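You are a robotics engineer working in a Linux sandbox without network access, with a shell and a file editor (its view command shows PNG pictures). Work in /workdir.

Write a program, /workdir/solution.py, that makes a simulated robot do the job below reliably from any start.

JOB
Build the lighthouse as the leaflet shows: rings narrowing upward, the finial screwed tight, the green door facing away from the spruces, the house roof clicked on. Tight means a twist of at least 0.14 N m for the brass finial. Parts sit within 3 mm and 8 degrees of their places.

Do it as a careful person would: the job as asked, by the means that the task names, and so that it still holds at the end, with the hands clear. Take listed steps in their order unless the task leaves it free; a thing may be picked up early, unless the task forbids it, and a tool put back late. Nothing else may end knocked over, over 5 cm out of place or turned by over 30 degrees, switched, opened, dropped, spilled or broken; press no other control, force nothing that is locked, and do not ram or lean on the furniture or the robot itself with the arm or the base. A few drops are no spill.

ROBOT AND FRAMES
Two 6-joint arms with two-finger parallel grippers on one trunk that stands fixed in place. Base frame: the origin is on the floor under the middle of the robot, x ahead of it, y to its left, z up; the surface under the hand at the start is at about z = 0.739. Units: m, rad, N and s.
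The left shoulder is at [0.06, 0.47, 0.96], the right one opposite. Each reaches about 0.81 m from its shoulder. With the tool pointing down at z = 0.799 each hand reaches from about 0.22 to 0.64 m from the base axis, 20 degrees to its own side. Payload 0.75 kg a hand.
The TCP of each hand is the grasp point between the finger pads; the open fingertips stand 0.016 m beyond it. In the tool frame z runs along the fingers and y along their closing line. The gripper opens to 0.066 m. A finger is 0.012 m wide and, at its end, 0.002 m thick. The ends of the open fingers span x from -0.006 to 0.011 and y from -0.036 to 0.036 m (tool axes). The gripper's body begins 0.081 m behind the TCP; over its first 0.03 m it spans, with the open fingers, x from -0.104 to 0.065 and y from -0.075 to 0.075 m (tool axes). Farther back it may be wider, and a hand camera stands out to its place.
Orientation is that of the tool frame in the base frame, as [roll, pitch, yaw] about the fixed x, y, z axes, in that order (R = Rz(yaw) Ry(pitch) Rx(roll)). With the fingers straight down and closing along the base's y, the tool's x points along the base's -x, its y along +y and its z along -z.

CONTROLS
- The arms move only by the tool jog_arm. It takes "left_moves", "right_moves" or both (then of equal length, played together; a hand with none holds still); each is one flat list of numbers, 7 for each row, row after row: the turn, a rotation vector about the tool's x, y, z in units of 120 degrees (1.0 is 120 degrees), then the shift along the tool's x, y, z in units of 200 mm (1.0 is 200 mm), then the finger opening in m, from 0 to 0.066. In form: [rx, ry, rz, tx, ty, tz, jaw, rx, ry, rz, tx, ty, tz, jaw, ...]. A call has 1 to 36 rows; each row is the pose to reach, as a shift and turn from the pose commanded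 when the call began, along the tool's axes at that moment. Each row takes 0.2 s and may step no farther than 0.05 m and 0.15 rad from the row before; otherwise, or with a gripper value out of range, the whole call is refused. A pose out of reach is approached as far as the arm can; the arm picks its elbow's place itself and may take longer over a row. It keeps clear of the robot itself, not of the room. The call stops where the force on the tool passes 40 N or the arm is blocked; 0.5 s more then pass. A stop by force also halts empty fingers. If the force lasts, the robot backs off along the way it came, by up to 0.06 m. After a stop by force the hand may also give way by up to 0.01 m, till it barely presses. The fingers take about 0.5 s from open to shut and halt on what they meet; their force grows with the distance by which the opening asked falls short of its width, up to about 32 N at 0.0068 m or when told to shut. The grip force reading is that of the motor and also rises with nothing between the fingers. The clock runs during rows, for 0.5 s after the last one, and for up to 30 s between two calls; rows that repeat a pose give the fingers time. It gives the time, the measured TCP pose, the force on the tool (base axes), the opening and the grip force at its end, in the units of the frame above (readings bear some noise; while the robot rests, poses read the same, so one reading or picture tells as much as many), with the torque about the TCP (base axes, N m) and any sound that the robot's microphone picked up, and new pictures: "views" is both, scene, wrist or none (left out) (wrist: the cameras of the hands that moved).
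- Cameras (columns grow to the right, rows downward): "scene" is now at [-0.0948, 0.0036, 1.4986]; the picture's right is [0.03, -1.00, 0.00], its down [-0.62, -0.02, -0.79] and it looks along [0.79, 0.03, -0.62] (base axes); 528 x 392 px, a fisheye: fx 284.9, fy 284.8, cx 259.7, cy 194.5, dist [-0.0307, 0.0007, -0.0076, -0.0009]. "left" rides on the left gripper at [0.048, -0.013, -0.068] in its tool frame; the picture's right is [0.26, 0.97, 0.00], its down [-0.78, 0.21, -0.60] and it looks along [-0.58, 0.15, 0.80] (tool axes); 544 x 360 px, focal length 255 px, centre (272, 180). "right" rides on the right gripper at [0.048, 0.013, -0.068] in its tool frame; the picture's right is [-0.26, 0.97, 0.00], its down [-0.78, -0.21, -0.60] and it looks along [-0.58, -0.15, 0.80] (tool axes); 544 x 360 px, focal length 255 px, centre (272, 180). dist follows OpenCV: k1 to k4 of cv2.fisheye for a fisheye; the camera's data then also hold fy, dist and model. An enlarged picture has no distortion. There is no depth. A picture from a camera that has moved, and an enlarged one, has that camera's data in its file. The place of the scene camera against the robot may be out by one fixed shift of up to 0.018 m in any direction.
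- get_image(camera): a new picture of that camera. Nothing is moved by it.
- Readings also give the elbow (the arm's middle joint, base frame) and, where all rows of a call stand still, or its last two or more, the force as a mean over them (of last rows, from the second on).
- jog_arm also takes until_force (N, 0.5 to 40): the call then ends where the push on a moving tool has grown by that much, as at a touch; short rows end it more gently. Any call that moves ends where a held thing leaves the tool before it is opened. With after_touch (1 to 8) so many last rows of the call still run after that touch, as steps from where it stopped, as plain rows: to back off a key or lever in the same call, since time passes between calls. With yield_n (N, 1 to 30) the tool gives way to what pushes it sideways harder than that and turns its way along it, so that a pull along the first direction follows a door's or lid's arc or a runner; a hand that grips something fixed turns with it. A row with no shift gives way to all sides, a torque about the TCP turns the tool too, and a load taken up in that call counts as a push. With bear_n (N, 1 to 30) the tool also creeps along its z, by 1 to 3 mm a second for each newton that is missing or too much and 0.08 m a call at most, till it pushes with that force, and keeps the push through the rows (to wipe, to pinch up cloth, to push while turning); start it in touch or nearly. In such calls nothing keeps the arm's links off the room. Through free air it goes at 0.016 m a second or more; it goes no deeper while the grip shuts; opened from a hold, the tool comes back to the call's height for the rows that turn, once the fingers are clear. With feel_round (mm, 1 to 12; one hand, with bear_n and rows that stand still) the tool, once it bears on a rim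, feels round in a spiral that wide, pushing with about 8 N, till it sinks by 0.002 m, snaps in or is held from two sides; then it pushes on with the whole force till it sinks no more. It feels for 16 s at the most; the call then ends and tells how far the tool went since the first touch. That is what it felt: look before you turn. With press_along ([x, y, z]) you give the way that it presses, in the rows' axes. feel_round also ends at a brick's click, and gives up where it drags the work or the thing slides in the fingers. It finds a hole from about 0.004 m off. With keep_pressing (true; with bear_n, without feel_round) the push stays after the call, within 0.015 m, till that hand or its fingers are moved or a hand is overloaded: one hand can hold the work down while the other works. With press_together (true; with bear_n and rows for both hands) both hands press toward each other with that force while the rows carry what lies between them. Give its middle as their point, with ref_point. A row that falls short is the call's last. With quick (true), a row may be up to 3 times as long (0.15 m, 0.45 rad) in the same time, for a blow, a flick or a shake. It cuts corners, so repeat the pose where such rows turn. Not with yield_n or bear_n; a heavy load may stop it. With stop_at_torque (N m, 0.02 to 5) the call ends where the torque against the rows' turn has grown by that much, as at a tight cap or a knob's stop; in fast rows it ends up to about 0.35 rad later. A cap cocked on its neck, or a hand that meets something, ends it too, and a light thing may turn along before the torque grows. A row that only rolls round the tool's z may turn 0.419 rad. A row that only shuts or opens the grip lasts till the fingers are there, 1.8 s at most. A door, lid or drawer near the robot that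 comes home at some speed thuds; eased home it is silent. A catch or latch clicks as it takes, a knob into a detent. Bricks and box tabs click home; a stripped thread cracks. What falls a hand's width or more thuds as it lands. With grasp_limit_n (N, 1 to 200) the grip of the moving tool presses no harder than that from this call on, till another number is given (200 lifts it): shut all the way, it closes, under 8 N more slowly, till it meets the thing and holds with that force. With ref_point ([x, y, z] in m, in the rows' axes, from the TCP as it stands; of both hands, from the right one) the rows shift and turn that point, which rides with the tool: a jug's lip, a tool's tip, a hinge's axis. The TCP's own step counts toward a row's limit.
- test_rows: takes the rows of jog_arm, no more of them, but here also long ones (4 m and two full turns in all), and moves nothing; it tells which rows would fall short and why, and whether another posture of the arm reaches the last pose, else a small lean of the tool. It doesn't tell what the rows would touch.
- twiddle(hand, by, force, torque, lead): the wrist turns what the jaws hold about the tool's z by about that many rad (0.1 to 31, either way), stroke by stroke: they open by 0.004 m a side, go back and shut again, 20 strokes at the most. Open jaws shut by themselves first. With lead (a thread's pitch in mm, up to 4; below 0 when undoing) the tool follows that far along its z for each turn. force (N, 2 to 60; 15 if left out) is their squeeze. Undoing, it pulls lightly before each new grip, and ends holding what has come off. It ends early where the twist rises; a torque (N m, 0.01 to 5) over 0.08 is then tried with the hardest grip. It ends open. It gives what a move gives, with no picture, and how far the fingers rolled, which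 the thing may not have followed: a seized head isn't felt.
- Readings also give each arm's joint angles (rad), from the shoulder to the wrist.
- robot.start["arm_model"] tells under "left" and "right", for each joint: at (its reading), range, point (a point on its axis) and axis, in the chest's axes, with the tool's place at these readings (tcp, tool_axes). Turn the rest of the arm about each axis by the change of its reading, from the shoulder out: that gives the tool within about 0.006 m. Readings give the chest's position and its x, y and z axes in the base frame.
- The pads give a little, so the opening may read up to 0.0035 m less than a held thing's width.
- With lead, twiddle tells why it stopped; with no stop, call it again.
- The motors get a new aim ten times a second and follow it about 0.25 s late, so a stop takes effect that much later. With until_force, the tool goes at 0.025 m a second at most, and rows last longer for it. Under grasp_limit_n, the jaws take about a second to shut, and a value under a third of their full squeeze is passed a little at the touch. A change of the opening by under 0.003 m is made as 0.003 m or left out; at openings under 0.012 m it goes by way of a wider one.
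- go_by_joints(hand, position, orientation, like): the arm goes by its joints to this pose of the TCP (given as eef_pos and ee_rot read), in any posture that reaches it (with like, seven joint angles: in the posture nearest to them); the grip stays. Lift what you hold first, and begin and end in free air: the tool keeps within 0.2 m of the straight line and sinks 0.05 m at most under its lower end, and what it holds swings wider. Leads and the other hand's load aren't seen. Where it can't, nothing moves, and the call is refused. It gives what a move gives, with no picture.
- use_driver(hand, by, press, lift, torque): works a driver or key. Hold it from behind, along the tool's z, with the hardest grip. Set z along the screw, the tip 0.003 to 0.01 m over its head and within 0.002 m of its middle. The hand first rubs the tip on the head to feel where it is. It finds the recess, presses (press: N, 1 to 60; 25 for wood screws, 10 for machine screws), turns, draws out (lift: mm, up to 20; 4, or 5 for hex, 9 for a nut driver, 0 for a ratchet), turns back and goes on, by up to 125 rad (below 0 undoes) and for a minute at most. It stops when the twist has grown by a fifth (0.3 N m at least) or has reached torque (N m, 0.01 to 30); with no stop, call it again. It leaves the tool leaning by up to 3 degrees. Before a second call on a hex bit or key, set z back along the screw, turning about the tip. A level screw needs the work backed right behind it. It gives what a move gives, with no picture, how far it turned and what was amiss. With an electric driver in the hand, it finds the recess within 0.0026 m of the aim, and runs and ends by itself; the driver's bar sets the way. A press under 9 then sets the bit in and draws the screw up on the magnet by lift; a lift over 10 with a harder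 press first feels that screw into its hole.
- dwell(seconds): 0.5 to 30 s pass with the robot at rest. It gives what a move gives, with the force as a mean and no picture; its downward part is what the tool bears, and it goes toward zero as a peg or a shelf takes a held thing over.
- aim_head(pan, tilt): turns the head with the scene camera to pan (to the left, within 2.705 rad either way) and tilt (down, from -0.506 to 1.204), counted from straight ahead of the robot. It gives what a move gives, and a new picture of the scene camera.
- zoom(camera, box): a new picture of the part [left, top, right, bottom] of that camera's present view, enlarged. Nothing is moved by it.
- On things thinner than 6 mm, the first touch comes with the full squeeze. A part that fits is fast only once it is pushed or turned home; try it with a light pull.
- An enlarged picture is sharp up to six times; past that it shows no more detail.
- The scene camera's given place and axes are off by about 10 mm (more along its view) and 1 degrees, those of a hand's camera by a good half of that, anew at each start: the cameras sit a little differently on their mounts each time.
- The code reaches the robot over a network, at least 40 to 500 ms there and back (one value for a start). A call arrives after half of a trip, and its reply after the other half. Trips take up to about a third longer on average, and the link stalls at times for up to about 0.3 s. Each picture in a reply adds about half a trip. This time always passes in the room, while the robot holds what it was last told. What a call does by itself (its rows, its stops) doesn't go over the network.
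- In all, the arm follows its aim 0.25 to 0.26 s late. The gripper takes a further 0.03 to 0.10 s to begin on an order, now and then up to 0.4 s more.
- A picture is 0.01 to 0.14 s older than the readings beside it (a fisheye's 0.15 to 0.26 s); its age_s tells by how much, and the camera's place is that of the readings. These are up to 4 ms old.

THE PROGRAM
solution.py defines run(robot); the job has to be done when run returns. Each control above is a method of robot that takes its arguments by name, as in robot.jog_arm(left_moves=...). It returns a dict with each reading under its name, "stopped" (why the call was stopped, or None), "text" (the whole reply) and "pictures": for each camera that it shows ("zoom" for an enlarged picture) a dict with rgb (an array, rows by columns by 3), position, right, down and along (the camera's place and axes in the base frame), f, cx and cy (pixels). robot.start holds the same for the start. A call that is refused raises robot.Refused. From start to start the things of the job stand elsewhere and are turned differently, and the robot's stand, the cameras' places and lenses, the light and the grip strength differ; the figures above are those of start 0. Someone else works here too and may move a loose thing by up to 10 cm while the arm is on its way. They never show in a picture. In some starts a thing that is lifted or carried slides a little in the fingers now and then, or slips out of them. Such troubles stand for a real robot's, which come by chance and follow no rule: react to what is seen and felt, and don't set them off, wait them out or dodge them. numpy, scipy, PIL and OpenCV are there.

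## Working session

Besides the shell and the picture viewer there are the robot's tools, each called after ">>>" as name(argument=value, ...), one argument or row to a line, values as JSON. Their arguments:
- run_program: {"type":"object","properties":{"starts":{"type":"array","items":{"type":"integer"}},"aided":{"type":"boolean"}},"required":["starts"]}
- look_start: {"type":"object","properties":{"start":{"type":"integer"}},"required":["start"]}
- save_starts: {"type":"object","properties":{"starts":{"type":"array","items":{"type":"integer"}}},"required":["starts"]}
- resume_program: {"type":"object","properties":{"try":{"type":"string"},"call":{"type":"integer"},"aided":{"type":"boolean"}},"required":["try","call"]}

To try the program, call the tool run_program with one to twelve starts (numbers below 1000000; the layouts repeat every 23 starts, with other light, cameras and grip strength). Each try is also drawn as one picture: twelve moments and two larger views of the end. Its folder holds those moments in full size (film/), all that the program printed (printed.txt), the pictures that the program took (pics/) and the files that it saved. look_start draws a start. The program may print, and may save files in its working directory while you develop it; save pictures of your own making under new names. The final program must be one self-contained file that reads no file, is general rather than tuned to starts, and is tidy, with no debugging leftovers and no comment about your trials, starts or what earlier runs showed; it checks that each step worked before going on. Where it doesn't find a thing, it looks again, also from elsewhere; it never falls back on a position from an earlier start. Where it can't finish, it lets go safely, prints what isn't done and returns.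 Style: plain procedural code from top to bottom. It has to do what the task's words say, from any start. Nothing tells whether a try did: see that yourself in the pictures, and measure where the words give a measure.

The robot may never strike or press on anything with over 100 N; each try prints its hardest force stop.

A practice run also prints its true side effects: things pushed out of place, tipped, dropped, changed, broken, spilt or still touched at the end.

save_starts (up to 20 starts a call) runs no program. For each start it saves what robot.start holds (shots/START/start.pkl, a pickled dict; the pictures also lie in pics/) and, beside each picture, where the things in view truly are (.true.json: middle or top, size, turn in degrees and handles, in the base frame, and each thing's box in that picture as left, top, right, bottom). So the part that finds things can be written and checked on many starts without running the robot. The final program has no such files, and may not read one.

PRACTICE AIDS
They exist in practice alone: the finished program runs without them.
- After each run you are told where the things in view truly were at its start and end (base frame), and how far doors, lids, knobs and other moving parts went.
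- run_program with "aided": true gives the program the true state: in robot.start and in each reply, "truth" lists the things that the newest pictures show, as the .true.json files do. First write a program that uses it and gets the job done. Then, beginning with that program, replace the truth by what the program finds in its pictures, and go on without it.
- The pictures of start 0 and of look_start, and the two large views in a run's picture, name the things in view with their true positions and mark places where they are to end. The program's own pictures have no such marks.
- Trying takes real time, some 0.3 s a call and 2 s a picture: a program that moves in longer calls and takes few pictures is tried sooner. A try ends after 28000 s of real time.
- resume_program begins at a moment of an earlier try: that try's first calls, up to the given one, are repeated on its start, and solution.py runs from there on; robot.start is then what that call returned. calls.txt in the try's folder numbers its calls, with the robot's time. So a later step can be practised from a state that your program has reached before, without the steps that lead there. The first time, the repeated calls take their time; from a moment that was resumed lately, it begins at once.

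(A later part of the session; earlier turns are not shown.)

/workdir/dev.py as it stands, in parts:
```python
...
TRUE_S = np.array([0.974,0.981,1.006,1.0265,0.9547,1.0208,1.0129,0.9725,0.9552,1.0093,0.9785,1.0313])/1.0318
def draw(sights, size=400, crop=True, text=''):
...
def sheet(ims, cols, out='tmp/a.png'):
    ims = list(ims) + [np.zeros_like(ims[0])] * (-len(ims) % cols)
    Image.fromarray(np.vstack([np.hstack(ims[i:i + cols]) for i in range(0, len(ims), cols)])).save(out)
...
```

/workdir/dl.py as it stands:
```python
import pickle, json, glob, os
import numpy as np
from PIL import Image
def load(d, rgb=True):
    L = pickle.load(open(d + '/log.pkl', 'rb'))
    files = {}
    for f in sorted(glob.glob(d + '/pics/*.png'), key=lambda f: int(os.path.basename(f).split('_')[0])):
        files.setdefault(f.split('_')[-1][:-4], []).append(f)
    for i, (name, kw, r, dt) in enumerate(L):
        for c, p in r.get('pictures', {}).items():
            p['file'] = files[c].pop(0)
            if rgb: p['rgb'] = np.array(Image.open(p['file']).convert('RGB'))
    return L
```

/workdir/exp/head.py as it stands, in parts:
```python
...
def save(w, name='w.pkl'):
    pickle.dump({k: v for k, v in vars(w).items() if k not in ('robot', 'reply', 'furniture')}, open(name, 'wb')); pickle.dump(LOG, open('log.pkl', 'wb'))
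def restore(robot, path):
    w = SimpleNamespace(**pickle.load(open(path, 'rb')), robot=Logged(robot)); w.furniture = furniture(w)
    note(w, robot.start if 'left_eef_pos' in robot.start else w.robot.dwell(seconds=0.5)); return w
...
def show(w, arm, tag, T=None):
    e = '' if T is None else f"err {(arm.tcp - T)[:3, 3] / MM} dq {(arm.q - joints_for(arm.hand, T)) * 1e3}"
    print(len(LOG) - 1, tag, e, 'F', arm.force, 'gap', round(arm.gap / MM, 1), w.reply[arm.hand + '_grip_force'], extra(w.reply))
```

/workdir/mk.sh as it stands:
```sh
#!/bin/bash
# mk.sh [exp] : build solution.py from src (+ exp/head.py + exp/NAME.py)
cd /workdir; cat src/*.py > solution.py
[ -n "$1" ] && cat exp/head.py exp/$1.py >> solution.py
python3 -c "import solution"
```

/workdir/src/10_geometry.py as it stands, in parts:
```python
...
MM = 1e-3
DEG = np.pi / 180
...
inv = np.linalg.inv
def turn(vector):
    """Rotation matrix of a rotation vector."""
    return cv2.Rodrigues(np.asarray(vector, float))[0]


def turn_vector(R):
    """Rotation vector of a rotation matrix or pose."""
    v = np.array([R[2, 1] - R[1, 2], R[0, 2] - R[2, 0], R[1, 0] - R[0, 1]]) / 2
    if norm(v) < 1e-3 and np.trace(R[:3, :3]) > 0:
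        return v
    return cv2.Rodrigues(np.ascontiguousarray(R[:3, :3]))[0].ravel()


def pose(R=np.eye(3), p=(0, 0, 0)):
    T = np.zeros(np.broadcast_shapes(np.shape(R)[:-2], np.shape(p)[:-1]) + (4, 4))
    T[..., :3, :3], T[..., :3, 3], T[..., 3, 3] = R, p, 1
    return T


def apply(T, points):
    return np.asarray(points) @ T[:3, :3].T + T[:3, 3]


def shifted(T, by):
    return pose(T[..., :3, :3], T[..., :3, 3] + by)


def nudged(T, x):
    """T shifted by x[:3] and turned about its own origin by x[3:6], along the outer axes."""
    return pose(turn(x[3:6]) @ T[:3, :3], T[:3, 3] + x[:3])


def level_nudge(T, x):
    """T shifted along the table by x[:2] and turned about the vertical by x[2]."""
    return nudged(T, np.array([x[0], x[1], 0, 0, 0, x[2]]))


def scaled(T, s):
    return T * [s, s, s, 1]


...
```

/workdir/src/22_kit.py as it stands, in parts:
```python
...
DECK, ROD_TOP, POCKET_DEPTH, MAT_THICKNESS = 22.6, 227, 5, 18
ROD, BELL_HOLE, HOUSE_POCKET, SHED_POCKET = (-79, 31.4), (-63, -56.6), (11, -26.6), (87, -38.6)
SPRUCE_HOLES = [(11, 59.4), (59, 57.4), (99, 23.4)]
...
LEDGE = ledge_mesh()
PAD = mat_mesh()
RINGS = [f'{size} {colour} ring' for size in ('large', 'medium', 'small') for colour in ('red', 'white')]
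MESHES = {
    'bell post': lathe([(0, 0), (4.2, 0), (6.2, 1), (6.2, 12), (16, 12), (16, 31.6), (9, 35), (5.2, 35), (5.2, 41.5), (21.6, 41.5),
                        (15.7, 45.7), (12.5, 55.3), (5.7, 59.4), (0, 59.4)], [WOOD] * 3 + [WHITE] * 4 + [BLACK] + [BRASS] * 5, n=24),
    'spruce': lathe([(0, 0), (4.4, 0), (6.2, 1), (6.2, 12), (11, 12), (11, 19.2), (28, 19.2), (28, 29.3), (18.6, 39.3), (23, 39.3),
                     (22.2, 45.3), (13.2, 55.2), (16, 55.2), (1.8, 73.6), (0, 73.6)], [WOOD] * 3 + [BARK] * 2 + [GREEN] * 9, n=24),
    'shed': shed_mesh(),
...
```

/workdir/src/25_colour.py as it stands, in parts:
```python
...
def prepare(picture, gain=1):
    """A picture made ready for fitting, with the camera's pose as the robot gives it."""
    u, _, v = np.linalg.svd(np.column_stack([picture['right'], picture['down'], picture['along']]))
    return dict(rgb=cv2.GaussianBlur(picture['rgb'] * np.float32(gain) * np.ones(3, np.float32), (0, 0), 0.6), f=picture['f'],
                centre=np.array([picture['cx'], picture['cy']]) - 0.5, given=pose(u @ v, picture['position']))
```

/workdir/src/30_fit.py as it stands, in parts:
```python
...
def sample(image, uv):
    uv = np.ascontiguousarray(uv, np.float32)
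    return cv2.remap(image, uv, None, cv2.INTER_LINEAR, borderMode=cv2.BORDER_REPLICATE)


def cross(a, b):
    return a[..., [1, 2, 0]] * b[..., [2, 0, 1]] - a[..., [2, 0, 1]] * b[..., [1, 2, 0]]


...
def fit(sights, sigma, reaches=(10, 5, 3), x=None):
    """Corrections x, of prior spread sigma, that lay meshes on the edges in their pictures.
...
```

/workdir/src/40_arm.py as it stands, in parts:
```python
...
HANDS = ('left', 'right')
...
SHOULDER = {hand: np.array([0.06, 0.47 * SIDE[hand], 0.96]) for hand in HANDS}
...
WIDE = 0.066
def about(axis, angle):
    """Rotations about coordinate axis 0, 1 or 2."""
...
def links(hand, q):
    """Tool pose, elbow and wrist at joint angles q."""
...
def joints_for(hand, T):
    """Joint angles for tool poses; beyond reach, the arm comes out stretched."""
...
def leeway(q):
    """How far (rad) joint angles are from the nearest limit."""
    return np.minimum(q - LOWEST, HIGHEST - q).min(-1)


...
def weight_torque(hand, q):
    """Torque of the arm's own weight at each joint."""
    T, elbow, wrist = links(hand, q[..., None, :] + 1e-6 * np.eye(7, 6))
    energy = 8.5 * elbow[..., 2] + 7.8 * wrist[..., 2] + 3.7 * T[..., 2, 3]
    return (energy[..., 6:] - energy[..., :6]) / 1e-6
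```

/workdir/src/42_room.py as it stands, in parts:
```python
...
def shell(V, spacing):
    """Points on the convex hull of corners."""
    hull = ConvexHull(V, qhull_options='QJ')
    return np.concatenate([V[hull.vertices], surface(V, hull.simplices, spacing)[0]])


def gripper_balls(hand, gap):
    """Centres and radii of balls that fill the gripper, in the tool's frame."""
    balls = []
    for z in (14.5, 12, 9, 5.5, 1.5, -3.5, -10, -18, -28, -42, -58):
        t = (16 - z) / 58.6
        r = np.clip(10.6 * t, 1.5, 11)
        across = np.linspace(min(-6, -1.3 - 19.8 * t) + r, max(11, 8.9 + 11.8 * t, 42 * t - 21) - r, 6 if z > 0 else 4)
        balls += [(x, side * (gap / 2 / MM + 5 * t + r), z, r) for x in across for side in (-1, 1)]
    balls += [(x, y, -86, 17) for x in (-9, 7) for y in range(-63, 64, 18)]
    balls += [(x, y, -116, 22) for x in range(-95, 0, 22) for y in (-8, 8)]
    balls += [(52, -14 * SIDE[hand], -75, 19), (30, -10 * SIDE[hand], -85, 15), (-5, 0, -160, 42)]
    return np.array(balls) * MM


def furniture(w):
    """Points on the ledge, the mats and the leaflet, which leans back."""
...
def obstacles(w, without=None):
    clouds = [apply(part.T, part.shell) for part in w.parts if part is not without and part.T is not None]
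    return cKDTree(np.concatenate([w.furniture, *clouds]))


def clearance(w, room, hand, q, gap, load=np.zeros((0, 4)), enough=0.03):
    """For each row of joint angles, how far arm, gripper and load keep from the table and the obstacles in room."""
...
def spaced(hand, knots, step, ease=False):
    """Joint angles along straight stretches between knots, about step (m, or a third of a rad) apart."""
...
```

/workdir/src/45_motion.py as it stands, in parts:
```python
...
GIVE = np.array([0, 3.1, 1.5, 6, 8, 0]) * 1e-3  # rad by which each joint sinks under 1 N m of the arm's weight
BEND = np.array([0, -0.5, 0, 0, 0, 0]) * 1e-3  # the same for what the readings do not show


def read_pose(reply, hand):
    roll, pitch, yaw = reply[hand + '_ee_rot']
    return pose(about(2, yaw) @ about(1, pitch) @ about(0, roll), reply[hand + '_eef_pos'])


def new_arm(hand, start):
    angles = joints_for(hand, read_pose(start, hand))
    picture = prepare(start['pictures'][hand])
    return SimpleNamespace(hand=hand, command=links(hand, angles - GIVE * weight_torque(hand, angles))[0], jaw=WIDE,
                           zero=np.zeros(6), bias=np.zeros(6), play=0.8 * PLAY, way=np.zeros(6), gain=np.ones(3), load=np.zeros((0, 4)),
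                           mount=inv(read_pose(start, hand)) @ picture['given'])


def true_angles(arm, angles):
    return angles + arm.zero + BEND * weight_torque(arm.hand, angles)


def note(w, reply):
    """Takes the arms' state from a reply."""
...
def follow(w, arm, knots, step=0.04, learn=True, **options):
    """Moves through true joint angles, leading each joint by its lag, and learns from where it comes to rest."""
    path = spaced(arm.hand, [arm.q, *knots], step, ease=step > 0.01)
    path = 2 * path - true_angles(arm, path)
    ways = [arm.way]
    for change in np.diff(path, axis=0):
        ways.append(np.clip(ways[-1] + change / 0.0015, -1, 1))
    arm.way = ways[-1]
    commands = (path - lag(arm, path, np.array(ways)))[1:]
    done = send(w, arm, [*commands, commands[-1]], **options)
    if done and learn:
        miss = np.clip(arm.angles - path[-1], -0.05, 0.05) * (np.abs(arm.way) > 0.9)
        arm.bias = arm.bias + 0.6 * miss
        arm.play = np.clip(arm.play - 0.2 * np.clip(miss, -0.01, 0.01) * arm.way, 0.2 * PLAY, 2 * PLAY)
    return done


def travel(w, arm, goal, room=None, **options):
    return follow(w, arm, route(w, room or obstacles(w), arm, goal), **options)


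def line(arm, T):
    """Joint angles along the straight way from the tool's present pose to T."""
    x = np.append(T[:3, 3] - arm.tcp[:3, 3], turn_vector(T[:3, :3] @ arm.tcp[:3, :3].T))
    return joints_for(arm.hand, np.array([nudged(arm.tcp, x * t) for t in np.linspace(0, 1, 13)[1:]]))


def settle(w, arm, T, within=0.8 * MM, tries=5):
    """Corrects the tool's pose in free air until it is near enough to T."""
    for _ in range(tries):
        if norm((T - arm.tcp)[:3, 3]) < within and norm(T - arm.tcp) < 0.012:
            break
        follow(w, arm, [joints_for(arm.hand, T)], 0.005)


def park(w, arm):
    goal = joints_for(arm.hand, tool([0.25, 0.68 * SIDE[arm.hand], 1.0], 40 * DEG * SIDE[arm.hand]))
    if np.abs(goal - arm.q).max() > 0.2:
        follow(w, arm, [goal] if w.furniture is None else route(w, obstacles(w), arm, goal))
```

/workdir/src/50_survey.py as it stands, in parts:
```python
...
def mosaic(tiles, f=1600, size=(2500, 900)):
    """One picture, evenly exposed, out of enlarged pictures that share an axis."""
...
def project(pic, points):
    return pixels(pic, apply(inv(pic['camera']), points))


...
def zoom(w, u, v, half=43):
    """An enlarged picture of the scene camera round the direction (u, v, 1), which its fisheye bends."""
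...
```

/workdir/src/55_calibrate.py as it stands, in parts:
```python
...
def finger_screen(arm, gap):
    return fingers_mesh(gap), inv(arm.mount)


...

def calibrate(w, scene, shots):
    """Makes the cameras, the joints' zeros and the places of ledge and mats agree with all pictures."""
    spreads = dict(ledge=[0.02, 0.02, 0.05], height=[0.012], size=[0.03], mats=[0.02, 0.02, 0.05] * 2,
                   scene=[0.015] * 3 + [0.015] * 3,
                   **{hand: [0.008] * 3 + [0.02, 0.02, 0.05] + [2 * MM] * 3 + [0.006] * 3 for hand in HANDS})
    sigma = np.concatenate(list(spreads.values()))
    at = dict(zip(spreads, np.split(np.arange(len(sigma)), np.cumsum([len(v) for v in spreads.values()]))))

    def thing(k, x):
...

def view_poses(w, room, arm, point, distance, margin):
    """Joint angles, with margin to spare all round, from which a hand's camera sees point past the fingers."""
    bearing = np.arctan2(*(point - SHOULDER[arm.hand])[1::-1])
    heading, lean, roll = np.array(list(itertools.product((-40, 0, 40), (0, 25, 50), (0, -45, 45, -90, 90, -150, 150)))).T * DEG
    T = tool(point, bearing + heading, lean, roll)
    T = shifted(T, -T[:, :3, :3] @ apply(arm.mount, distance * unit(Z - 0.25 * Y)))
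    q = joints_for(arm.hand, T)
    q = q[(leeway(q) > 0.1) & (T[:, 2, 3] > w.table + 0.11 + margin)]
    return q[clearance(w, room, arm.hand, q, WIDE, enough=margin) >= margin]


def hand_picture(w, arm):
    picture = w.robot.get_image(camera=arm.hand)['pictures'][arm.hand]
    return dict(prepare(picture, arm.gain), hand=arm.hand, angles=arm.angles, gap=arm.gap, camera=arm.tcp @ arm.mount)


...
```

```bash
cd /workdir && python3 - <<'E'
s=open('src/45_motion.py').read()
s=s.replace("BEND = np.array([0, -0.5, 0, 0, 0, 0]) * 1e-3  # the same for what the readings do not show\n","""# Spreads of what the readings do not show: the joints' zeros, their bending under load, the base's height and tilt.
FLAWS = np.array([8, 10, 10, 30, 30, 50, 1.5, 2, 3, 3, 2, 8, 8]) * 1e-3
""").replace("zero=np.zeros(6), bias","flaws=0 * FLAWS, bias")
s=s.replace('''def true_angles(arm, angles):
    return angles + arm.zero + BEND * weight_torque(arm.hand, angles)
''','''def true_pose(hand, angles, flaws):
    T = links(hand, angles + flaws[:6] + np.pad(flaws[6:10], 1) * weight_torque(hand, angles))[0]
    return pose(turn([*flaws[11:13], 0]), SHOULDER[hand] + flaws[10] * Z) @ shifted(T, -SHOULDER[hand])


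def true_angles(arm, angles):
    """The joint angles at which a flawless arm would have its tool where this one has it at these readings."""
    return joints_for(arm.hand, true_pose(arm.hand, angles, arm.flaws))


def read_angles(arm, q):
    """The readings at which the tool is where a flawless arm has it at q."""
    base = pose(turn([*arm.flaws[11:13], 0]), SHOULDER[arm.hand] + arm.flaws[10] * Z)
    angles = joints_for(arm.hand, shifted(inv(base) @ links(arm.hand, q)[0], SHOULDER[arm.hand])) - arm.flaws[:6]
    return angles - np.pad(arm.flaws[6:10], 1) * weight_torque(arm.hand, angles)
''').replace('''    path = spaced(arm.hand, [arm.q, *knots], step, ease=step > 0.01)
    path = 2 * path - true_angles(arm, path)
''','''    path = read_angles(arm, spaced(arm.hand, [arm.q, *knots], step, ease=step > 0.01))
''')
open('src/45_motion.py','w').write(s)
s=open('src/55_calibrate.py').read()
s=s[:s.index('def calibrate')]+'''def calibrate(w, rounds):
    """Makes the cameras, the arms' flaws and the places of ledge and mats agree with all pictures.

    rounds holds, for each hand, where the ledge stood and the pictures taken by head and hand meanwhile.
    """
    spreads = dict(height=[0.012], size=[0.03], things=[0.02, 0.02, 0.05] * 4, scene=[0.015] * 6,
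                   **{hand: [2 * MM] * 3 + [0.006] * 3 + list(FLAWS) for hand in HANDS})
    sigma = np.concatenate(list(spreads.values()))
    at = dict(zip(spreads, np.split(np.arange(len(sigma)), np.cumsum([len(v) for v in spreads.values()]))))
    things = [*w.mats, *(ledge for ledge, _ in rounds)]

    def thing(k, x):
        return scaled(shifted(level_nudge(things[k], x[at['things']][3 * k:]), Z * x[0]), 1 + x[1])

    def mount(hand, x):
        return nudged(w.arms[hand].mount, x[at[hand]])

    def camera(pic, x):
        if 'hand' not in pic:
            return nudged(w.head, x[at['scene']])
        return true_pose(pic['hand'], pic['angles'], x[at[pic['hand']]][6:]) @ mount(pic['hand'], x)

    sights = []
    for ledge, (_, pics) in enumerate(rounds, 2):
        for pic in pics:
            own, screens = at[pic.get('hand', 'scene')], []
            if 'hand' in pic:
                screens = [finger_screen(w.arms[pic['hand']], pic['gap'])]
                sights.append(dict(pic=pic, mesh=screens[0][0], free=own[:6], count=60,
                                   place=lambda x, pic=pic: inv(mount(pic['hand'], x))))
            for k, mesh in ((0, PAD), (1, PAD), (ledge, LEDGE)):
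                sights.append(dict(pic=pic, mesh=mesh, others=screens, free=[0, 1, *at['things'][3 * k:3 * k + 3], *own],
                                   count=250 if mesh is LEDGE else 100,
                                   place=lambda x, pic=pic, k=k: inv(camera(pic, x)) @ thing(k, x)))
    x = fit(sights, sigma, (44, 28, 16, 10, 6, 4, 3))[0]
    w.mats, w.ledge, w.head = [thing(0, x), thing(1, x)], thing(3, x), nudged(w.head, x[at['scene']])
    w.size, w.table = w.ledge[2, 2], w.ledge[2, 3]
    for hand, arm in w.arms.items():
        arm.flaws, arm.mount = x[at[hand]][6:], mount(hand, x)
    return [s['support'] for s in sights if s['mesh'] is LEDGE]


'''+s[s.index('def view_poses'):]
open('src/55_calibrate.py','w').write(s)
E
cat > tmp/k2.py <<'E'
exec(open('dev.py').read())
st=1
L=load(f'data/e6_{st}'); start=L[0][2]; M=pickle.load(open(f'tmp/mos{st}.pkl','rb'))
w=SimpleNamespace(**pickle.load(open(f'data/e6_{st}/w.pkl','rb')))
m=mosaic([r['pictures']['zoom'] for n,kw,r,dt in L if n=='zoom'])
scene=dict(prepare(m,w.gain),camera=w.head)
shots={h:[scene] for h in HANDS}
for i,(n,kw,r,dt) in enumerate(L):
    if n=='get_image':
        h=kw['camera']; arm=w.arms[h]; T=read_pose(L[i-1][2],h); p=prepare(r['pictures'][h],arm.gain)
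        shots[h].append(dict(p,hand=h,angles=joints_for(h,T),gap=.066))
t=time.time()
sup=calibrate(w,[(w.ledge,shots[h]) for h in HANDS])
print(time.time()-t,np.mean(sup),(w.ledge-M['W'])[:3,3]*1e3,turn_vector(w.ledge[:3,:3]@inv(M['W'][:3,:3]))*1e3,(w.head-scene['given'])[:3,3]*1e3,turn_vector(w.head@inv(scene['given']))*1e3,*[a.flaws*1e3 for a in w.arms.values()],w.size/TRUE_S[st])
w.from_truth=scaled(w.ledge,1/w.size)@inv(scaled(M['W'],1/TRUE_S[st]))
pickle.dump(vars(w),open('tmp/w1.pkl','wb'))
ims=[]
for h,i in (('left',3),('left',1),('right',1),('right',3)):
    pic=shots[h][i+1]; arm=w.arms[h]; C=true_pose(h,pic['angles'],arm.flaws)@arm.mount
    S=[dict(pic=pic,mesh=me,others=[finger_screen(arm,.066)],place=lambda x,T=T:inv(nudged(C,x))@T) for me,T in zip([LEDGE,PAD,PAD],[w.ledge,*w.mats])]
    x,cov=fit(S,[1e-7]*6,(3,)); ims.append(draw(S,800,False)[130:670])
sheet(ims,2)
E
python3 tmp/k2.py
```

```text
6.3973753452301025 0.7093597582406223 [ 6.75  8.98 -0.56] [-0.    0.    6.96] [6.88 3.96 9.7 ] [-4.49  6.18 11.6 ] [-10.   -15.73  -2.43  63.83   2.09  10.55   0.26  -1.23  -3.32  -1.1   -0.07  11.96  12.52] [ -5.01  -1.64   0.95  57.19 -56.76 -14.95   0.32  -0.44   0.61  -2.77   0.09   5.86   1.24] 1.000953988144567
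```

View /workdir/tmp/a.png

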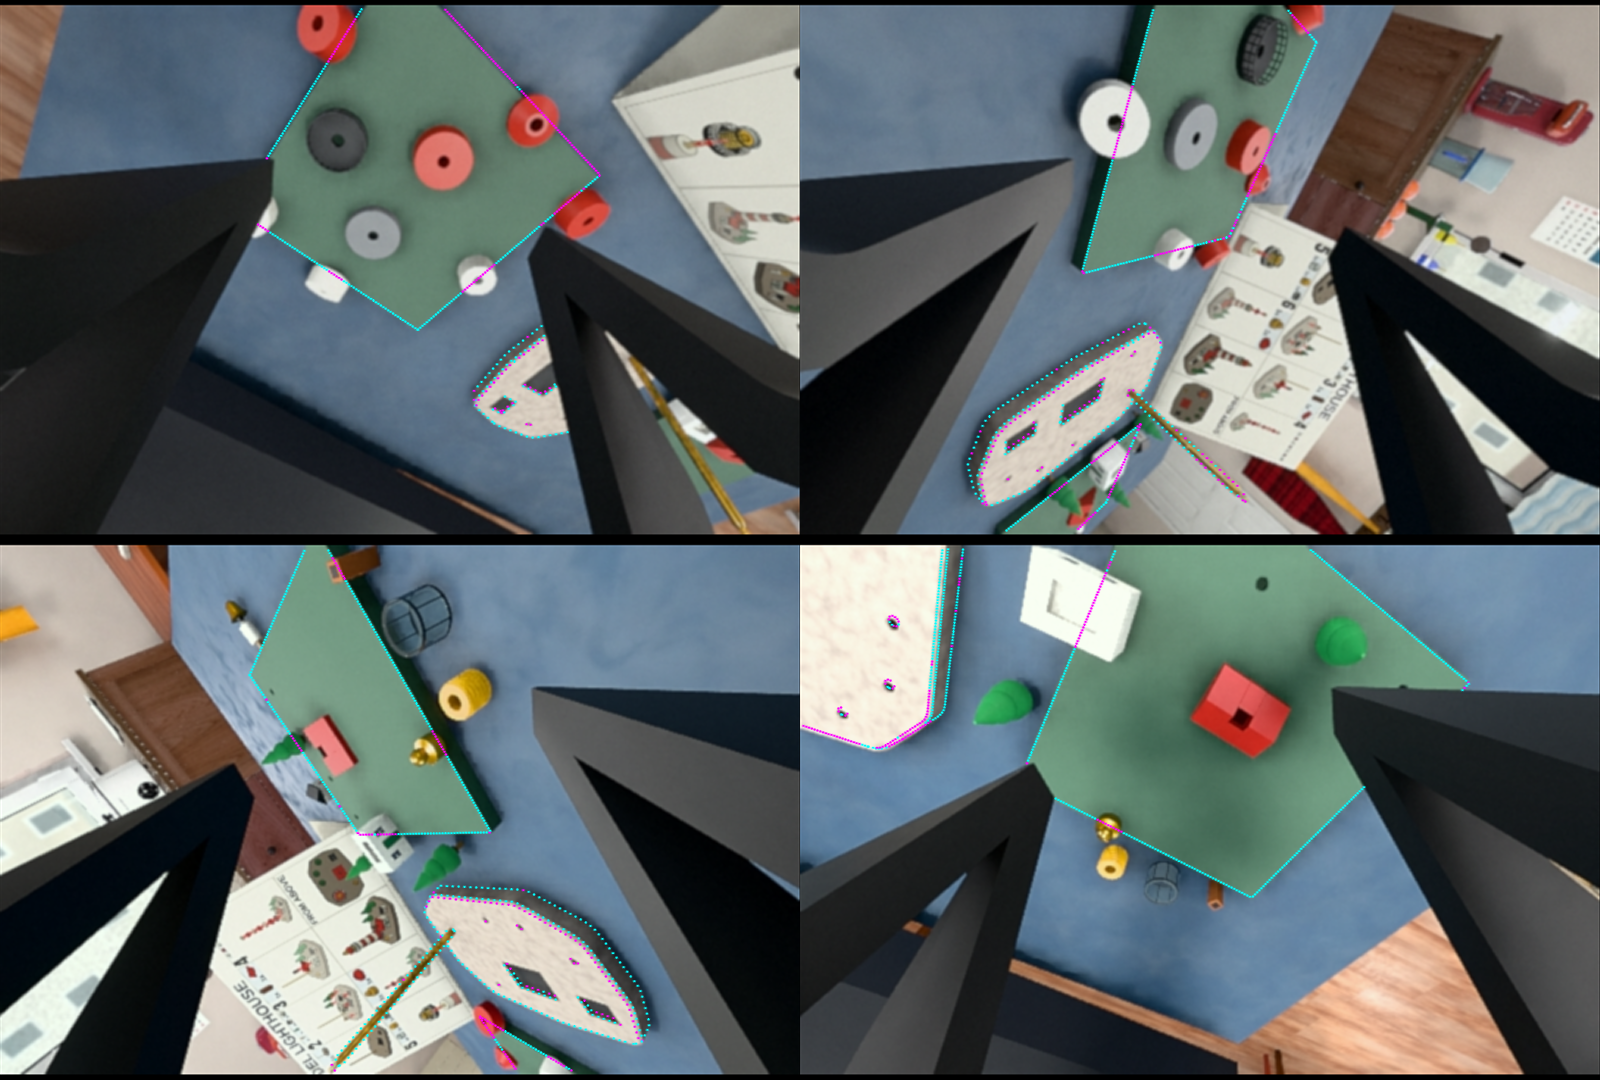

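```bash
cd /workdir && cat > tmp/m1.py <<'E'
exec(open('dev.py').read())
for st in range(12):
    M=pickle.load(open(f'tmp/mos{st}.pkl','rb')); pic=prepare(M['m'],M['gain']); pic['camera']=M['cam']; W=M['W']
    print(st,round(TRUE_S[st],3),end=' ')
    for k,T in enumerate(M['mats']):
        while not(T[0,0]>abs(T[1,0])): T=T@pose(about(2,np.pi/2))
        s=dict(pic=pic,mesh=PAD,place=lambda x:inv(M['cam'])@level_nudge(T,x)@np.diag([1+x[3],1+x[4],1,1]))
        x,C=fit([s],[.02,.02,.1,.1,.1],(25,16,10,6,3)); T=level_nudge(T,x)
        print(np.array([260,250])*(1+x[3:]),round(np.arctan2(T[1,0],T[0,0])/DEG),round(s['support'],2),end=' | ')
    # holes in the right mat
    g=np.stack(np.meshgrid(np.arange(60,120,.5),np.arange(-120,120,.5),18,indexing='ij'),-1)[:,:,0]*MM
    v=sample(pic['rgb'],project(pic,apply(T,g))).max(-1); n,lab,stt,c=cv2.connectedComponentsWithStats(np.uint8(v<.5*np.median(v)))
    print([(round(60+cc[1]/2,1).item(),round(cc[0]/2-120,1).item()) for cc,s_ in zip(c,stt) if 100<s_[4]<260 and s_[2]<22 and s_[3]<22])
E
python3 tmp/m1.py
```

```text
0 0.944 [259.72 249.7 ] -6 0.66 | [259.7 249.8] -5 0.85 | [(99.9, -90.0)]
1 0.951 [259.3  249.99] 3 0.66 | [259.48 249.85] 3 0.81 | [(99.7, -89.8), (99.7, 35.2), (99.7, 95.2)]
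2 0.975 [259.46 250.46] -6 0.84 | [259.48 249.39] -18 0.87 | [(99.5, -89.8), (99.5, -24.8), (99.5, 35.2), (99.5, 95.2)]
3 0.995 [260.69 250.57] 2 0.77 | [260.55 250.52] 2 0.75 | [(100.0, -89.9), (100.0, 95.2)]
4 0.925 [260.42 250.4 ] 0 0.76 | [260.29 250.01] 0 0.83 | [(100.0, -89.8), (99.7, -25.0), (99.8, 95.4)]
5 0.989 [260.03 250.81] 2 0.79 | [259.77 249.75] 2 0.81 | [(99.6, -89.6)]
6 0.982 [260.39 249.97] 2 0.79 | [260.75 249.99] 2 0.79 | [(99.9, 35.0), (100.0, 95.2)]
7 0.943 [259.71 250.29] 1 0.61 | [260.68 250.4 ] 1 0.82 | [(99.5, -24.5), (99.2, 95.5)]
8 0.926 [260.78 249.99] -4 0.87 | [260.65 249.52] -4 0.84 | [(99.8, 95.0), (100.2, -89.8), (100.2, -24.9)]
9 0.978 [260.3  249.97] 6 0.65 | [260.54 250.  ] 6 0.84 | [(100.0, 95.0), (100.2, -90.3), (100.1, -25.2)]
10 0.948 [260.38 250.19] 1 0.75 | [260.62 250.28] 1 0.87 | [(100.0, -90.3), (100.0, -25.3)]
11 1.0 [260.27 250.17] -3 0.7 | [259.96 249.28] -3 0.87 | [(99.7, 35.1), (99.8, 95.0)]
```

```bash
cd /workdir
python3 - <<'E'
s=open('src/42_room.py').read()
s=s.replace("min(-6, -1.3 - 19.8 * t) + r, max(11, 8.9 + 11.8 * t, 42 * t - 21) - r, 6 if z > 0 else 4)","-1.3 - 19.8 * t + r, max(8.9 + 11.8 * t, 42 * t - 21) - r, 4)").replace("(14.5, 12, 9,","(15, 12.5, 9,").replace("1.5, 11)","1.2, 11)")
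open('src/42_room.py','w').write(s)
s=open('src/22_kit.py').read()
s+='''

# ---------------------------------------------------------------- the parts, in the leaflet's order

ROUND = 24
HOUSE_FOOT = DECK - POCKET_DEPTH
# name, place on the ledge, its height, turns that leave the part as it was, grips (closing axis, width, height)
STEPS = [
    ('bell post', BELL_HOLE, DECK - 12, ROUND, [(Y, 16, 23)]),
    *[('spruce', hole, DECK - 12, ROUND, [(Y, 28, 25)]) for hole in SPRUCE_HOLES],
    ('shed', SHED_POCKET, HOUSE_FOOT, 1, [(X, 30.5, 17), (-X, 30.5, 17)]),
    ('house', HOUSE_POCKET, HOUSE_FOOT, 1, [(Y, 40, 20), (X, 56, 20)]),
    ('roof', HOUSE_POCKET, HOUSE_FOOT + 36, 2, [(X, 58, 9), (Y, 46, 4)]),
    ('chimney', HOUSE_POCKET, HOUSE_FOOT + 41, 4, [(Y, 11.7, 26)]),
    ('plinth', ROD, DECK, ROUND, [(Y, 57, 6)]),
    *[(name, ROD, DECK + 12 + 21 * k, ROUND, [(Y, 53 - 2.8 * k, 10)]) for k, name in enumerate(RINGS)],
    ('gallery', ROD, DECK + 138, ROUND, [(Y, 53, 6)]),
    ('lens', ROD, DECK + 146, ROUND, [(Y, 26, 14)]),
    ('window', ROD, DECK + 146, ROUND, [(Y, 34, 17)]),
    ('dome', ROD, DECK + 174, ROUND, [(Y, 42, 4)]),
    ('finial', ROD, DECK + 194, ROUND, [(Y, 21, 5.5)]),
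]


'''
s=s.replace("[(X, 30.5, 17), (-X, 30.5, 17)]","[(X, 30.5, 17)]")
open('src/22_kit.py','w').write(s)
E
cat > src/60_plan.py <<'E'
# ---------------------------------------------------------------- choosing grasps


def grasps_of(grips, size):
    """Poses of the tool in a part's frame, the width that each holds, and a cost for holding less firmly."""
    poses, widths, costs = [], [], []
    for (axis, width, height), side, pitch, (depth, higher) in itertools.product(
            grips, (1, -1), np.arange(-150, 180, 7.5), ((5, 0), (11, 0), (11, 2.5), (11, 5), (11, 8), (13, 0))):
        R = np.column_stack([np.cross(side * axis, -Z), side * axis, -Z]) @ about(1, pitch * DEG)
        poses.append(pose(R, ((height * size + higher) * Z - R @ [3.3, 0, depth]) * MM))
        widths.append(width * size * MM)
        costs.append(0.12 * higher + 0.004 * depth ** 2 + 0.5 * (pitch / 90) ** 2 + 0.06 * max(0, width * size - 48))
    return np.array(poses), np.array(widths), np.array(costs)


def new_part(step, size):
    name, at, height, turns, grips = step
    mesh = dict(MESHES[name], V=MESHES[name]['V'] * size)
    grasps, widths, costs = grasps_of(grips, size)
    return SimpleNamespace(name=name, mesh=mesh, shell=shell(mesh['V'], 2 * MM), seat=np.array([*at, height]) * MM * size,
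                           turns=pose(about(2, np.arange(turns) * 2 * np.pi / turns)), on_rod=at == ROD,
                           grasps=grasps, widths=widths, costs=costs, T=None, done=False)


def goal_of(w, part):
    return scaled(w.ledge, 1 / w.size) @ pose(p=part.seat)


def opening(width):
    return min(WIDE, width + 0.016)


def way_in(T, rise):
    """Tool poses at a grasp T, backed off from it along the fingers, and raised over it."""
    backed = [shifted(T, -back * T[..., :3, 2]) for back in (0, 0.012, 0.028, 0.05)]
    return np.stack(backed + [shifted(T, share * rise * Z) for share in (0.2, 0.45, 0.7, 1)], -3)


def station(w, part, T, rise=0.05, toll=0.0):
    """A pose of a part, with a first estimate of what each hand, grasp and turn of it costs there."""
    tools = T @ part.turns @ part.grasps[:, None]
    corners = np.array([(x, y, z) for x, half, z in ((-112, 25, -97), (65, 4, -62), (0, 75, -72)) for y in (-half, half)]) * MM
    clear = (tools[..., 2, :3] @ corners.T).min(-1) + tools[..., 2, 3] > w.table + 5 * MM
    costs = np.full((2, *clear.shape), np.inf)
    for cost, hand in zip(costs, HANDS):
        q = joints_for(hand, way_in(tools[clear], rise)[:, [0, 3, 5, 7]])
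        spare = leeway(q).min(1)
        strain = 6 * np.maximum(0.4 - spare, 0) ** 2 + 0.08 * (q[:, 0, 3] ** 2 + 0.3 * q[:, 0, 5] ** 2)
        cost[clear] = np.where(spare > 0, toll + strain + 0.5 * (1 + tools[clear][:, 2, 2]), np.inf)
    return SimpleNamespace(T=T, rise=rise, costs=costs.reshape(-1, len(part.turns)), checked=set())


def leg_of(part, stop, choice):
    """The hand, the grasp's number and the tool's pose for the cheapest turn of a choice."""
    hand, k = divmod(choice, len(part.grasps))
    return HANDS[hand], k, stop.T @ part.turns[stop.costs[choice].argmin()] @ part.grasps[k]


def check(w, room, part, stop, choice):
    """Adds to the costs of a choice at a station for coming close to things; tells whether it was checked before."""
    known = True
    while (choice, (spin := stop.costs[choice].argmin())) not in stop.checked and np.isfinite(stop.costs[choice, spin]):
        hand, k, T = leg_of(part, stop, choice)
        q = joints_for(hand, way_in(T, stop.rise))
        free = clearance(w, room, hand, q[:1], opening(part.widths[k]), enough=0.008)[0]
        if free > 0.5 * MM:
            free = clearance(w, room, hand, q, opening(part.widths[k]), enough=0.008).min()
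        stop.costs[choice, spin] += 1.5 * MM / free - 0.15 if free > 0.5 * MM and leeway(q).min() > 0 else np.inf
        stop.checked.add((choice, spin))
        known = False
    return known


def cheapest_chain(w, room, part, start, rests, goals):
    """The cheapest series of legs (choice, from, to) that brings a part from start to a goal by way of up to two rests."""
    stops = [start, *rests, *goals]
    table = np.array([stop.costs.min(1) for stop in stops])
    while True:
        reached, trail, best = np.where(np.arange(len(stops)) == 0, 0, np.inf), [], (np.inf,)
        for legs in range(1, 4 if rests else 2):
            taking = reached[:, None] + table
            putting = taking.min(0) + np.tile(part.costs, 2) + table
            reached = putting.min(1)
            trail.append((taking.argmin(0), putting.argmin(1)))
            end = len(stops) - len(goals) + reached[-len(goals):].argmin()
            best = min(best, (reached[end], legs, end))
            reached[-len(goals):] = np.inf
        if np.isinf(best[0]):
            return np.inf, []
        chain, end = [], best[2]
        for sources, choices in trail[:best[1]][::-1]:
            chain.insert(0, (choices[end], sources[choices[end]], end))
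            end = chain[0][1]
        ends = [(choice, k) for choice, *pair in chain for k in pair]
        if all([check(w, room, part, stops[k], choice) for choice, k in ends]):
            return best[0], [(choice, stops[a], stops[b]) for choice, a, b in chain]
        for choice, k in ends:
            table[k, choice] = stops[k].costs[choice].min()


E
cat >> exp/head.py <<'E'
NAMES={'tower plinth':'plinth','railed gallery':'gallery','amber lens':'lens','lantern window':'window','lantern dome':'dome','keeper house':'house','brick chimney':'chimney','oil shed':'shed','toy spruce':'spruce'}
def truth_parts(w, truth):
    w.parts=[new_part(s,w.size) for s in STEPS]
    for t in truth:
        for p in w.parts:
            if p.name==NAMES.get(t['name'],t['name']) and p.T is None:
                p.T=w.from_truth@pose(about(2,t['yaw']*DEG),[*t['centre'][:2],t['foot_top_z'][0]]); p.tilt=t['tilt']; break
E
cat > tmp/p1.py <<'E'
exec(open('dev.py').read()); exec(open('exp/head.py').read())
w=SimpleNamespace(**pickle.load(open('tmp/w1.pkl','rb'))); w.furniture=furniture(w)
M=pickle.load(open('tmp/mos1.pkl','rb')); w.truth0=M['truth']; pickle.dump({k:v for k,v in vars(w).items() if k!='furniture'},open('tmp/w1.pkl','wb'))
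truth_parts(w,M['truth']); print(len(w.furniture))
for p in w.parts:
    if p.T is None: continue
    t=time.time(); room=obstacles(w,p); G=goal_of(w,p); rise=ROD_TOP*MM*w.size-p.seat[2]+.012 if p.on_rod else .04
    c,ch=cheapest_chain(w,room,p,station(w,p,p.T),[],[station(w,p,G,rise)])
    print(p.name,p.tilt,round(time.time()-t,1),round(c,2),end=' ')
    for choice,a,b in ch:
        for s in (a,b):
            h,k,T=leg_of(p,s,choice); print(h,k%6,round(np.arccos(-T[2,2])/DEG),joints_for(h,T),len(s.checked),end=' | ')
    print(); p.T=G
E
python3 tmp/p1.py
```

```text
84553
spruce 0 1.2 1.5 right 5 30 [ 0.5  1.   1.  -0.   0.6  0. ] 114 | right 5 30 [ 0.9  0.8  1.5 -0.6  0.6  1.1] 256 | 
shed 0 0.0 inf 
house 0 0.2 1.38 right 1 23 [ 0.4  1.   1.   0.4  1.1 -1.6] 12 | right 1 23 [ 0.9  1.   1.  -0.3  0.9  0.9] 12 | 
chimney 0 0.2 0.74 right 0 23 [0.1 0.6 1.8 0.2 1.1 0.3] 54 | right 0 23 [ 1.   0.9  1.  -0.3  1.  -2.2] 16 | 
plinth 0 1.3 inf 
large red ring 0 0.9 2.58 left 5 45 [-0.6  0.8  1.6  1.1  0.9  1.1] 238 | left 5 45 [-0.9  1.1  0.9  0.5  0.4  2.5] 78 | 
large white ring 0 0.5 1.85 left 1 45 [-0.4  0.8  1.5  0.3  1.5  0.3] 188 | left 1 45 [-0.9  1.   0.9  0.4  0.4  2.6] 32 | 
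medium red ring 27 0.3 inf 
medium white ring 37 0.4 3.11 left 3 45 [-0.8  0.5  2.4  2.1  0.7  0.2] 338 | left 3 45 [-0.7  1.   0.9 -0.5  0.6 -2.4] 20 | 
small red ring 35 0.2 2.43 left 3 45 [ 0.2  1.   1.3 -0.8  1.2  2.2] 170 | left 3 45 [-0.8  0.9  0.9 -0.1  0.5  0.2] 16 | 
small white ring 0 0.7 1.78 left 5 45 [-0.8  0.8  1.5  1.   0.9 -2.1] 206 | left 5 45 [-0.8  0.9  0.9 -0.1  0.6  0.2] 22 | 
gallery 0 1.1 2.39 left 3 45 [ 0.1  0.8  1.7 -0.9  1.1  2.3] 476 | left 3 45 [-0.8  0.9  0.9 -0.1  0.6  0.1] 36 | 
lens 0 2.1 2.18 right 4 38 [ 0.7  0.8  1.6 -0.4  1.3 -0.5] 696 | right 4 38 [0.6 0.8 1.  0.5 0.9 2.3] 396 | 
window 0 1.9 1.81 right 3 38 [0.2 0.8 1.6 0.3 1.4 0.3] 558 | right 3 38 [0.6 0.8 1.  0.5 0.9 2.3] 302 | 
dome 0 0.7 2.56 left 4 45 [-0.5  0.9  1.4  1.1  0.6 -1.7] 250 | left 4 45 [-0.8  0.9  0.8 -0.1  0.7  0.1] 38 | 
```

```bash
cd /workdir && cat > exp/proto.py <<'E'

def grip(w, arm, jaw, force=200):
    arm.jaw = jaw
    return note(w, w.robot.jog_arm(**{arm.hand + '_moves': [0., 0, 0, 0, 0, 0, jaw] * 2}, grasp_limit_n=force))
def snap(w, point, half=25):
    u, v, z = apply(inv(w.head), point); return dict(prepare(zoom(w, u / z, v / z, half), w.gain), camera=w.head)
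def relook(w, arm, part):
    pic = hand_picture(w, arm); C = inv(pic['camera']); T0 = part.T
    s = dict(pic=pic, mesh=part.mesh, others=[finger_screen(arm, arm.gap)], place=lambda x: C @ level_nudge(T0, x))
    x, _ = fit([s], [.004, .004, .05 if len(part.turns) < 9 else 1e-6], (12, 8, 5, 3)); print('relook', x * 1e3, round(s['support'], 2))
    part.T = level_nudge(T0, x); return part.T @ inv(T0)
def inhand(w, arm, part, H0, ledge=False):
    pic = hand_picture(w, arm); C = inv(arm.mount); tcp = arm.tcp; fs = finger_screen(arm, arm.gap)
    H = lambda x: pose(turn(x[3:6]), x[:3]) @ H0
    S = [dict(pic=pic, mesh=part.mesh, others=[fs], place=lambda x: C @ H(x))]
    if ledge:
        S.append(dict(pic=pic, mesh=LEDGE, others=[fs, (part.mesh, C @ H0)], place=lambda x: C @ inv(nudged(tcp, x[6:])) @ w.ledge))
        z = snap(w, tcp[:3, 3], 40)
        S.append(dict(pic=z, mesh=part.mesh, others=[(fs[0], inv(w.head) @ tcp)], place=lambda x: inv(w.head) @ nudged(tcp, x[6:]) @ H(x)))
    x, cov = fit(S, [.003, .001, .003, .02, .1, .02] + [.001] * 3 + [.005] * 3, (20, 12, 8, 5, 3))
    print('inhand', x * 1e3, np.sqrt(np.diag(cov))[:6] * 1e3, [round(float(s['support']), 2) for s in S])
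    return inv(tcp) @ nudged(tcp, x[6:]) @ H(x)
def pick(w, arm, part, T, width, force=200):
    room = obstacles(w); arm.jaw = opening(width)
    travel(w, arm, joints_for(arm.hand, shifted(T, -.05 * T[:3, 2])), room)
    T = relook(w, arm, part) @ T
    P = shifted(T, -.012 * T[:3, 2]); follow(w, arm, line(arm, P), .01); show(w, arm, 'near', P)
    follow(w, arm, line(arm, T), .004); show(w, arm, 'at', T); settle(w, arm, T); show(w, arm, 'settled', T)
    grip(w, arm, 0., force); show(w, arm, f'shut {width / MM:.1f}', T)
    H = inv(arm.tcp) @ part.T
    follow(w, arm, line(arm, shifted(T, .05 * Z)), .01)
    arm.load = np.pad(apply(H, shell(part.mesh['V'], .008)), ((0, 0), (0, 1))); part.T = None
    return inhand(w, arm, part, H)
def plan1(w, p, ups=(0,)):
    room = obstacles(w, p); G = goal_of(w, p); rise = ROD_TOP * MM * w.size - p.seat[2] + .012 if p.on_rod else .04
    c, ch = cheapest_chain(w, room, p, station(w, p, p.T), [], [station(w, p, shifted(G, u * Z), rise - u, 100 * u) for u in ups])
    choice, a, b = ch[0]; h, k, A = leg_of(p, a, choice); B = leg_of(p, b, choice)[2]
    print('==', p.name, h, k % 6, 'lean', round(np.arccos(-A[2, 2]) / DEG), joints_for(h, B), 'up', b.T[2, 3] - G[2, 3])
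    return w.arms[h], k, A, B, b
def aim(B, grasp, H):
    return B @ inv(grasp) @ inv(H)
def leave(w, arm, part, k, H):
    grip(w, arm, opening(part.widths[k])); show(w, arm, 'opened'); arm.load = np.zeros((0, 4)); part.T = goal_of(w, part)
    follow(w, arm, line(arm, shifted(arm.tcp, -.05 * arm.tcp[:3, 2])), .01); show(w, arm, 'left'); hand_picture(w, arm)
E
cat > exp/e7.py <<'E'
def run(robot):
    w = restore(robot, '/workdir/tmp/w1.pkl'); truth_parts(w, w.truth0); P = {p.name: p for p in w.parts if p.T is not None}
    for name, ups in (('plinth', (0, .01, .02, .04)), ('large red ring', (0,)), ('large white ring', (.13,))):
        p = P[name]; arm, k, A, B, b = plan1(w, p, ups)
        H = pick(w, arm, p, A, p.widths[k])
        T = shifted(aim(B, p.grasps[k], H), (b.rise + .01) * Z); travel(w, arm, joints_for(arm.hand, T)); show(w, arm, 'over', T)
        H = inhand(w, arm, p, H, True)
        T = shifted(aim(B, p.grasps[k], H), (b.rise - .007) * Z); follow(w, arm, line(arm, T), .004); show(w, arm, 'tip', T); settle(w, arm, T); show(w, arm, 'settled', T)
        T = shifted(T, -.03 * Z); follow(w, arm, line(arm, T), .004, False); show(w, arm, 'on', T)
        T = aim(B, p.grasps[k], H); follow(w, arm, line(arm, T), .008, False); show(w, arm, 'down', T)
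        inhand(w, arm, p, H, True)
        leave(w, arm, p, k, H)
    park(w, arm); snap(w, goal_of(w, p)[:3, 3])
    note(w, w.robot.dwell(seconds=.5)); save(w)
E
sed -i 's#cat exp/head.py exp/$1.py#cat exp/head.py $(for e in "$@"; do echo exp/$e.py; done)#' mk.sh; ./mk.sh proto e7
```

```text
(no output)
```

>>> resume_program(
  try="008_start1",
  call=71,
  aided=true,
)

```text
start 1: the program crashed; ended at 215 s after 14 calls; force stops 0; side effects: lh plinth is still touched; picture: runs/009_start1/film.png
truly, at the start (base frame, m): granite ledge middle [0.47, -0.033, 0.844], turned -170.0 degrees; tower plinth middle [0.463, 0.292, 0.759], turned 22.0 degrees; large red ring middle [0.561, 0.297, 0.763], turned 175.0 degrees; large white ring middle [0.4, 0.394, 0.763], turned 41.0 degrees; medium red ring middle [0.613, 0.159, 0.755], turned 167.0 degrees; medium white ring middle [0.379, 0.287, 0.756], turned -101.0 degrees; small red ring middle [0.567, 0.428, 0.755], turned 16.0 degrees; small white ring middle [0.501, 0.182, 0.763], turned -150.0 degrees; railed gallery middle [0.51, 0.372, 0.763], turned -87.0 degrees; amber lens middle [0.368, -0.304, 0.747], turned 19.0 degrees; lantern window middle [0.376, -0.356, 0.749], turned -31.0 degrees; lantern dome middle [0.632, 0.264, 0.763], turned -148.0 degrees; keeper house middle [0.556, -0.192, 0.77], turned -79.0 degrees; brick chimney middle [0.399, -0.404, 0.752], turned -21.0 degrees; oil shed middle [0.678, -0.26, 0.754], turned -21.0 degrees; toy spruce middle [0.63, -0.159, 0.771], turned -32.0 degrees
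truly, at the end (base frame, m): granite ledge middle [0.47, -0.033, 0.844], turned -170.0 degrees; tower plinth middle [0.38, 0.082, 0.929], turned 145.0 degrees; large red ring middle [0.561, 0.297, 0.763], turned 175.0 degrees; large white ring middle [0.4, 0.394, 0.763], turned 41.0 degrees; medium red ring middle [0.613, 0.159, 0.755], turned 167.0 degrees; medium white ring middle [0.379, 0.287, 0.756], turned -101.0 degrees; small white ring middle [0.501, 0.182, 0.763], turned -150.0 degrees; railed gallery middle [0.51, 0.372, 0.763], turned -87.0 degrees; amber lens middle [0.368, -0.304, 0.747], turned 19.0 degrees; lantern window middle [0.376, -0.356, 0.749], turned -31.0 degrees; lantern dome middle [0.632, 0.264, 0.763], turned -148.0 degrees; keeper house middle [0.556, -0.192, 0.77], turned -79.0 degrees; oil shed middle [0.678, -0.26, 0.754], turned -21.0 degrees; toy spruce middle [0.63, -0.159, 0.771], turned -32.0 degrees; toy spruce middle [0.469, -0.173, 0.771], turned -41.0 degrees; toy spruce middle [0.628, -0.331, 0.777], turned -87.0 degrees
== plinth left 3 lean 45 [-0.9  1.1  0.9  0.5  0.4  2.5] up 0.0
relook [-0.7  0.4  0. ] 0.79
3 near err [-0.   3.  -0.4] dq [3.7 1.1 3.6 4.  2.6 7.2] F [ 1.3 -1.6  0.8] gap 66.0 0.2 
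4 at err [-0.8 -0.2 -0.9] dq [-3.   3.3  0.8  3.7  2.2 -9.7] F [ 0.8 -1.   1.6] gap 66.0 0.1 
9 settled err [ 1.2 -0.9  0.7] dq [ 1.  -0.6 -4.1 -1.5 -1.   0.6] F [-1.2  1.1  0.3] gap 66.0 0.2 
10 shut 54.2 err [ 1.4 -0.6  0.7] dq [ 1.8  0.  -5.5 -2.3  0.2  0.5] F [-1.5  0.8 -0.2] gap 52.2 32.1 
inhand [  0.8   1.8  -2.9   1.9 -13.7  16.1   0.    0.    0.    0.    0.    0. ] [ 0.2  0.2  0.1 13.2  9.  12.8] [0.85]
13 over err [-170.9  128.2  -46.6] dq [ -2.  -61.2 127.3  41.7 -51.8  63.9] F [-1.7  1.1 -1.1] gap 52.0 31.6 
Traceback (most recent call last):
  File "solution.py", line 1202, in run
    H = inhand(w, arm, p, H, True)
  File "solution.py", line 1169, in inhand
    z = snap(w, tcp[:3, 3], 40)
  File "solution.py", line 1157, in snap
    u, v, z = apply(inv(w.head), point); return dict(prepare(zoom(w, u / z, v / z, half), w.gain), camera=w.head)
                                                             ~~~~^^^^^^^^^^^^^^^^^^^^^^^
  File "solution.py", line 867, in zoom
    lens = w.robot.start['pictures']['scene']
           ~~~~~~~~~~~~~~~~~~~~~~~~~^^^^^^^^^
KeyError: 'scene'
```

```bash
cd /workdir && tail -8 runs/009_start1/calls.txt; cat runs/009_start1/printed.txt | head -9; ls runs/009_start1/pics; cat runs/009_start1/pics/$(ls runs/009_start1/pics | grep json | tail -1)
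```

```text
78 202.6 s jog_arm
79 203.6 s jog_arm
80 204.7 s jog_arm
81 206.5 s jog_arm
82 208.3 s jog_arm
83 208.5 s get_image
84 214.2 s jog_arm
85 214.4 s get_image
== plinth left 3 lean 45 [-0.9  1.1  0.9  0.5  0.4  2.5] up 0.0
relook [-0.7  0.4  0. ] 0.79
3 near err [-0.   3.  -0.4] dq [3.7 1.1 3.6 4.  2.6 7.2] F [ 1.3 -1.6  0.8] gap 66.0 0.2 
4 at err [-0.8 -0.2 -0.9] dq [-3.   3.3  0.8  3.7  2.2 -9.7] F [ 0.8 -1.   1.6] gap 66.0 0.1 
9 settled err [ 1.2 -0.9  0.7] dq [ 1.  -0.6 -4.1 -1.5 -1.   0.6] F [-1.2  1.1  0.3] gap 66.0 0.2 
10 shut 54.2 err [ 1.4 -0.6  0.7] dq [ 1.8  0.  -5.5 -2.3  0.2  0.5] F [-1.5  0.8 -0.2] gap 52.2 32.1 
inhand [  0.8   1.8  -2.9   1.9 -13.7  16.1   0.    0.    0.    0.    0.    0. ] [ 0.2  0.2  0.1 13.2  9.  12.8] [0.85]
13 over err [-170.9  128.2  -46.6] dq [ -2.  -61.2 127.3  41.7 -51.8  63.9] F [-1.7  1.1 -1.1] gap 52.0 31.6 
Traceback (most recent call last):
096_left.json
096_left.png
107_left.json
107_left.png
110_left.json
110_left.png
{"position": [0.4119, 0.0815, 1.0291], "right": [-0.3617, 0.9167, 0.17], "down": [0.9036, 0.3896, -0.1783], "along": [-0.2298, 0.0891, -0.9691], "f": 254.9, "cx": 272.0, "cy": 180.0, "age_s": 0.115}
```

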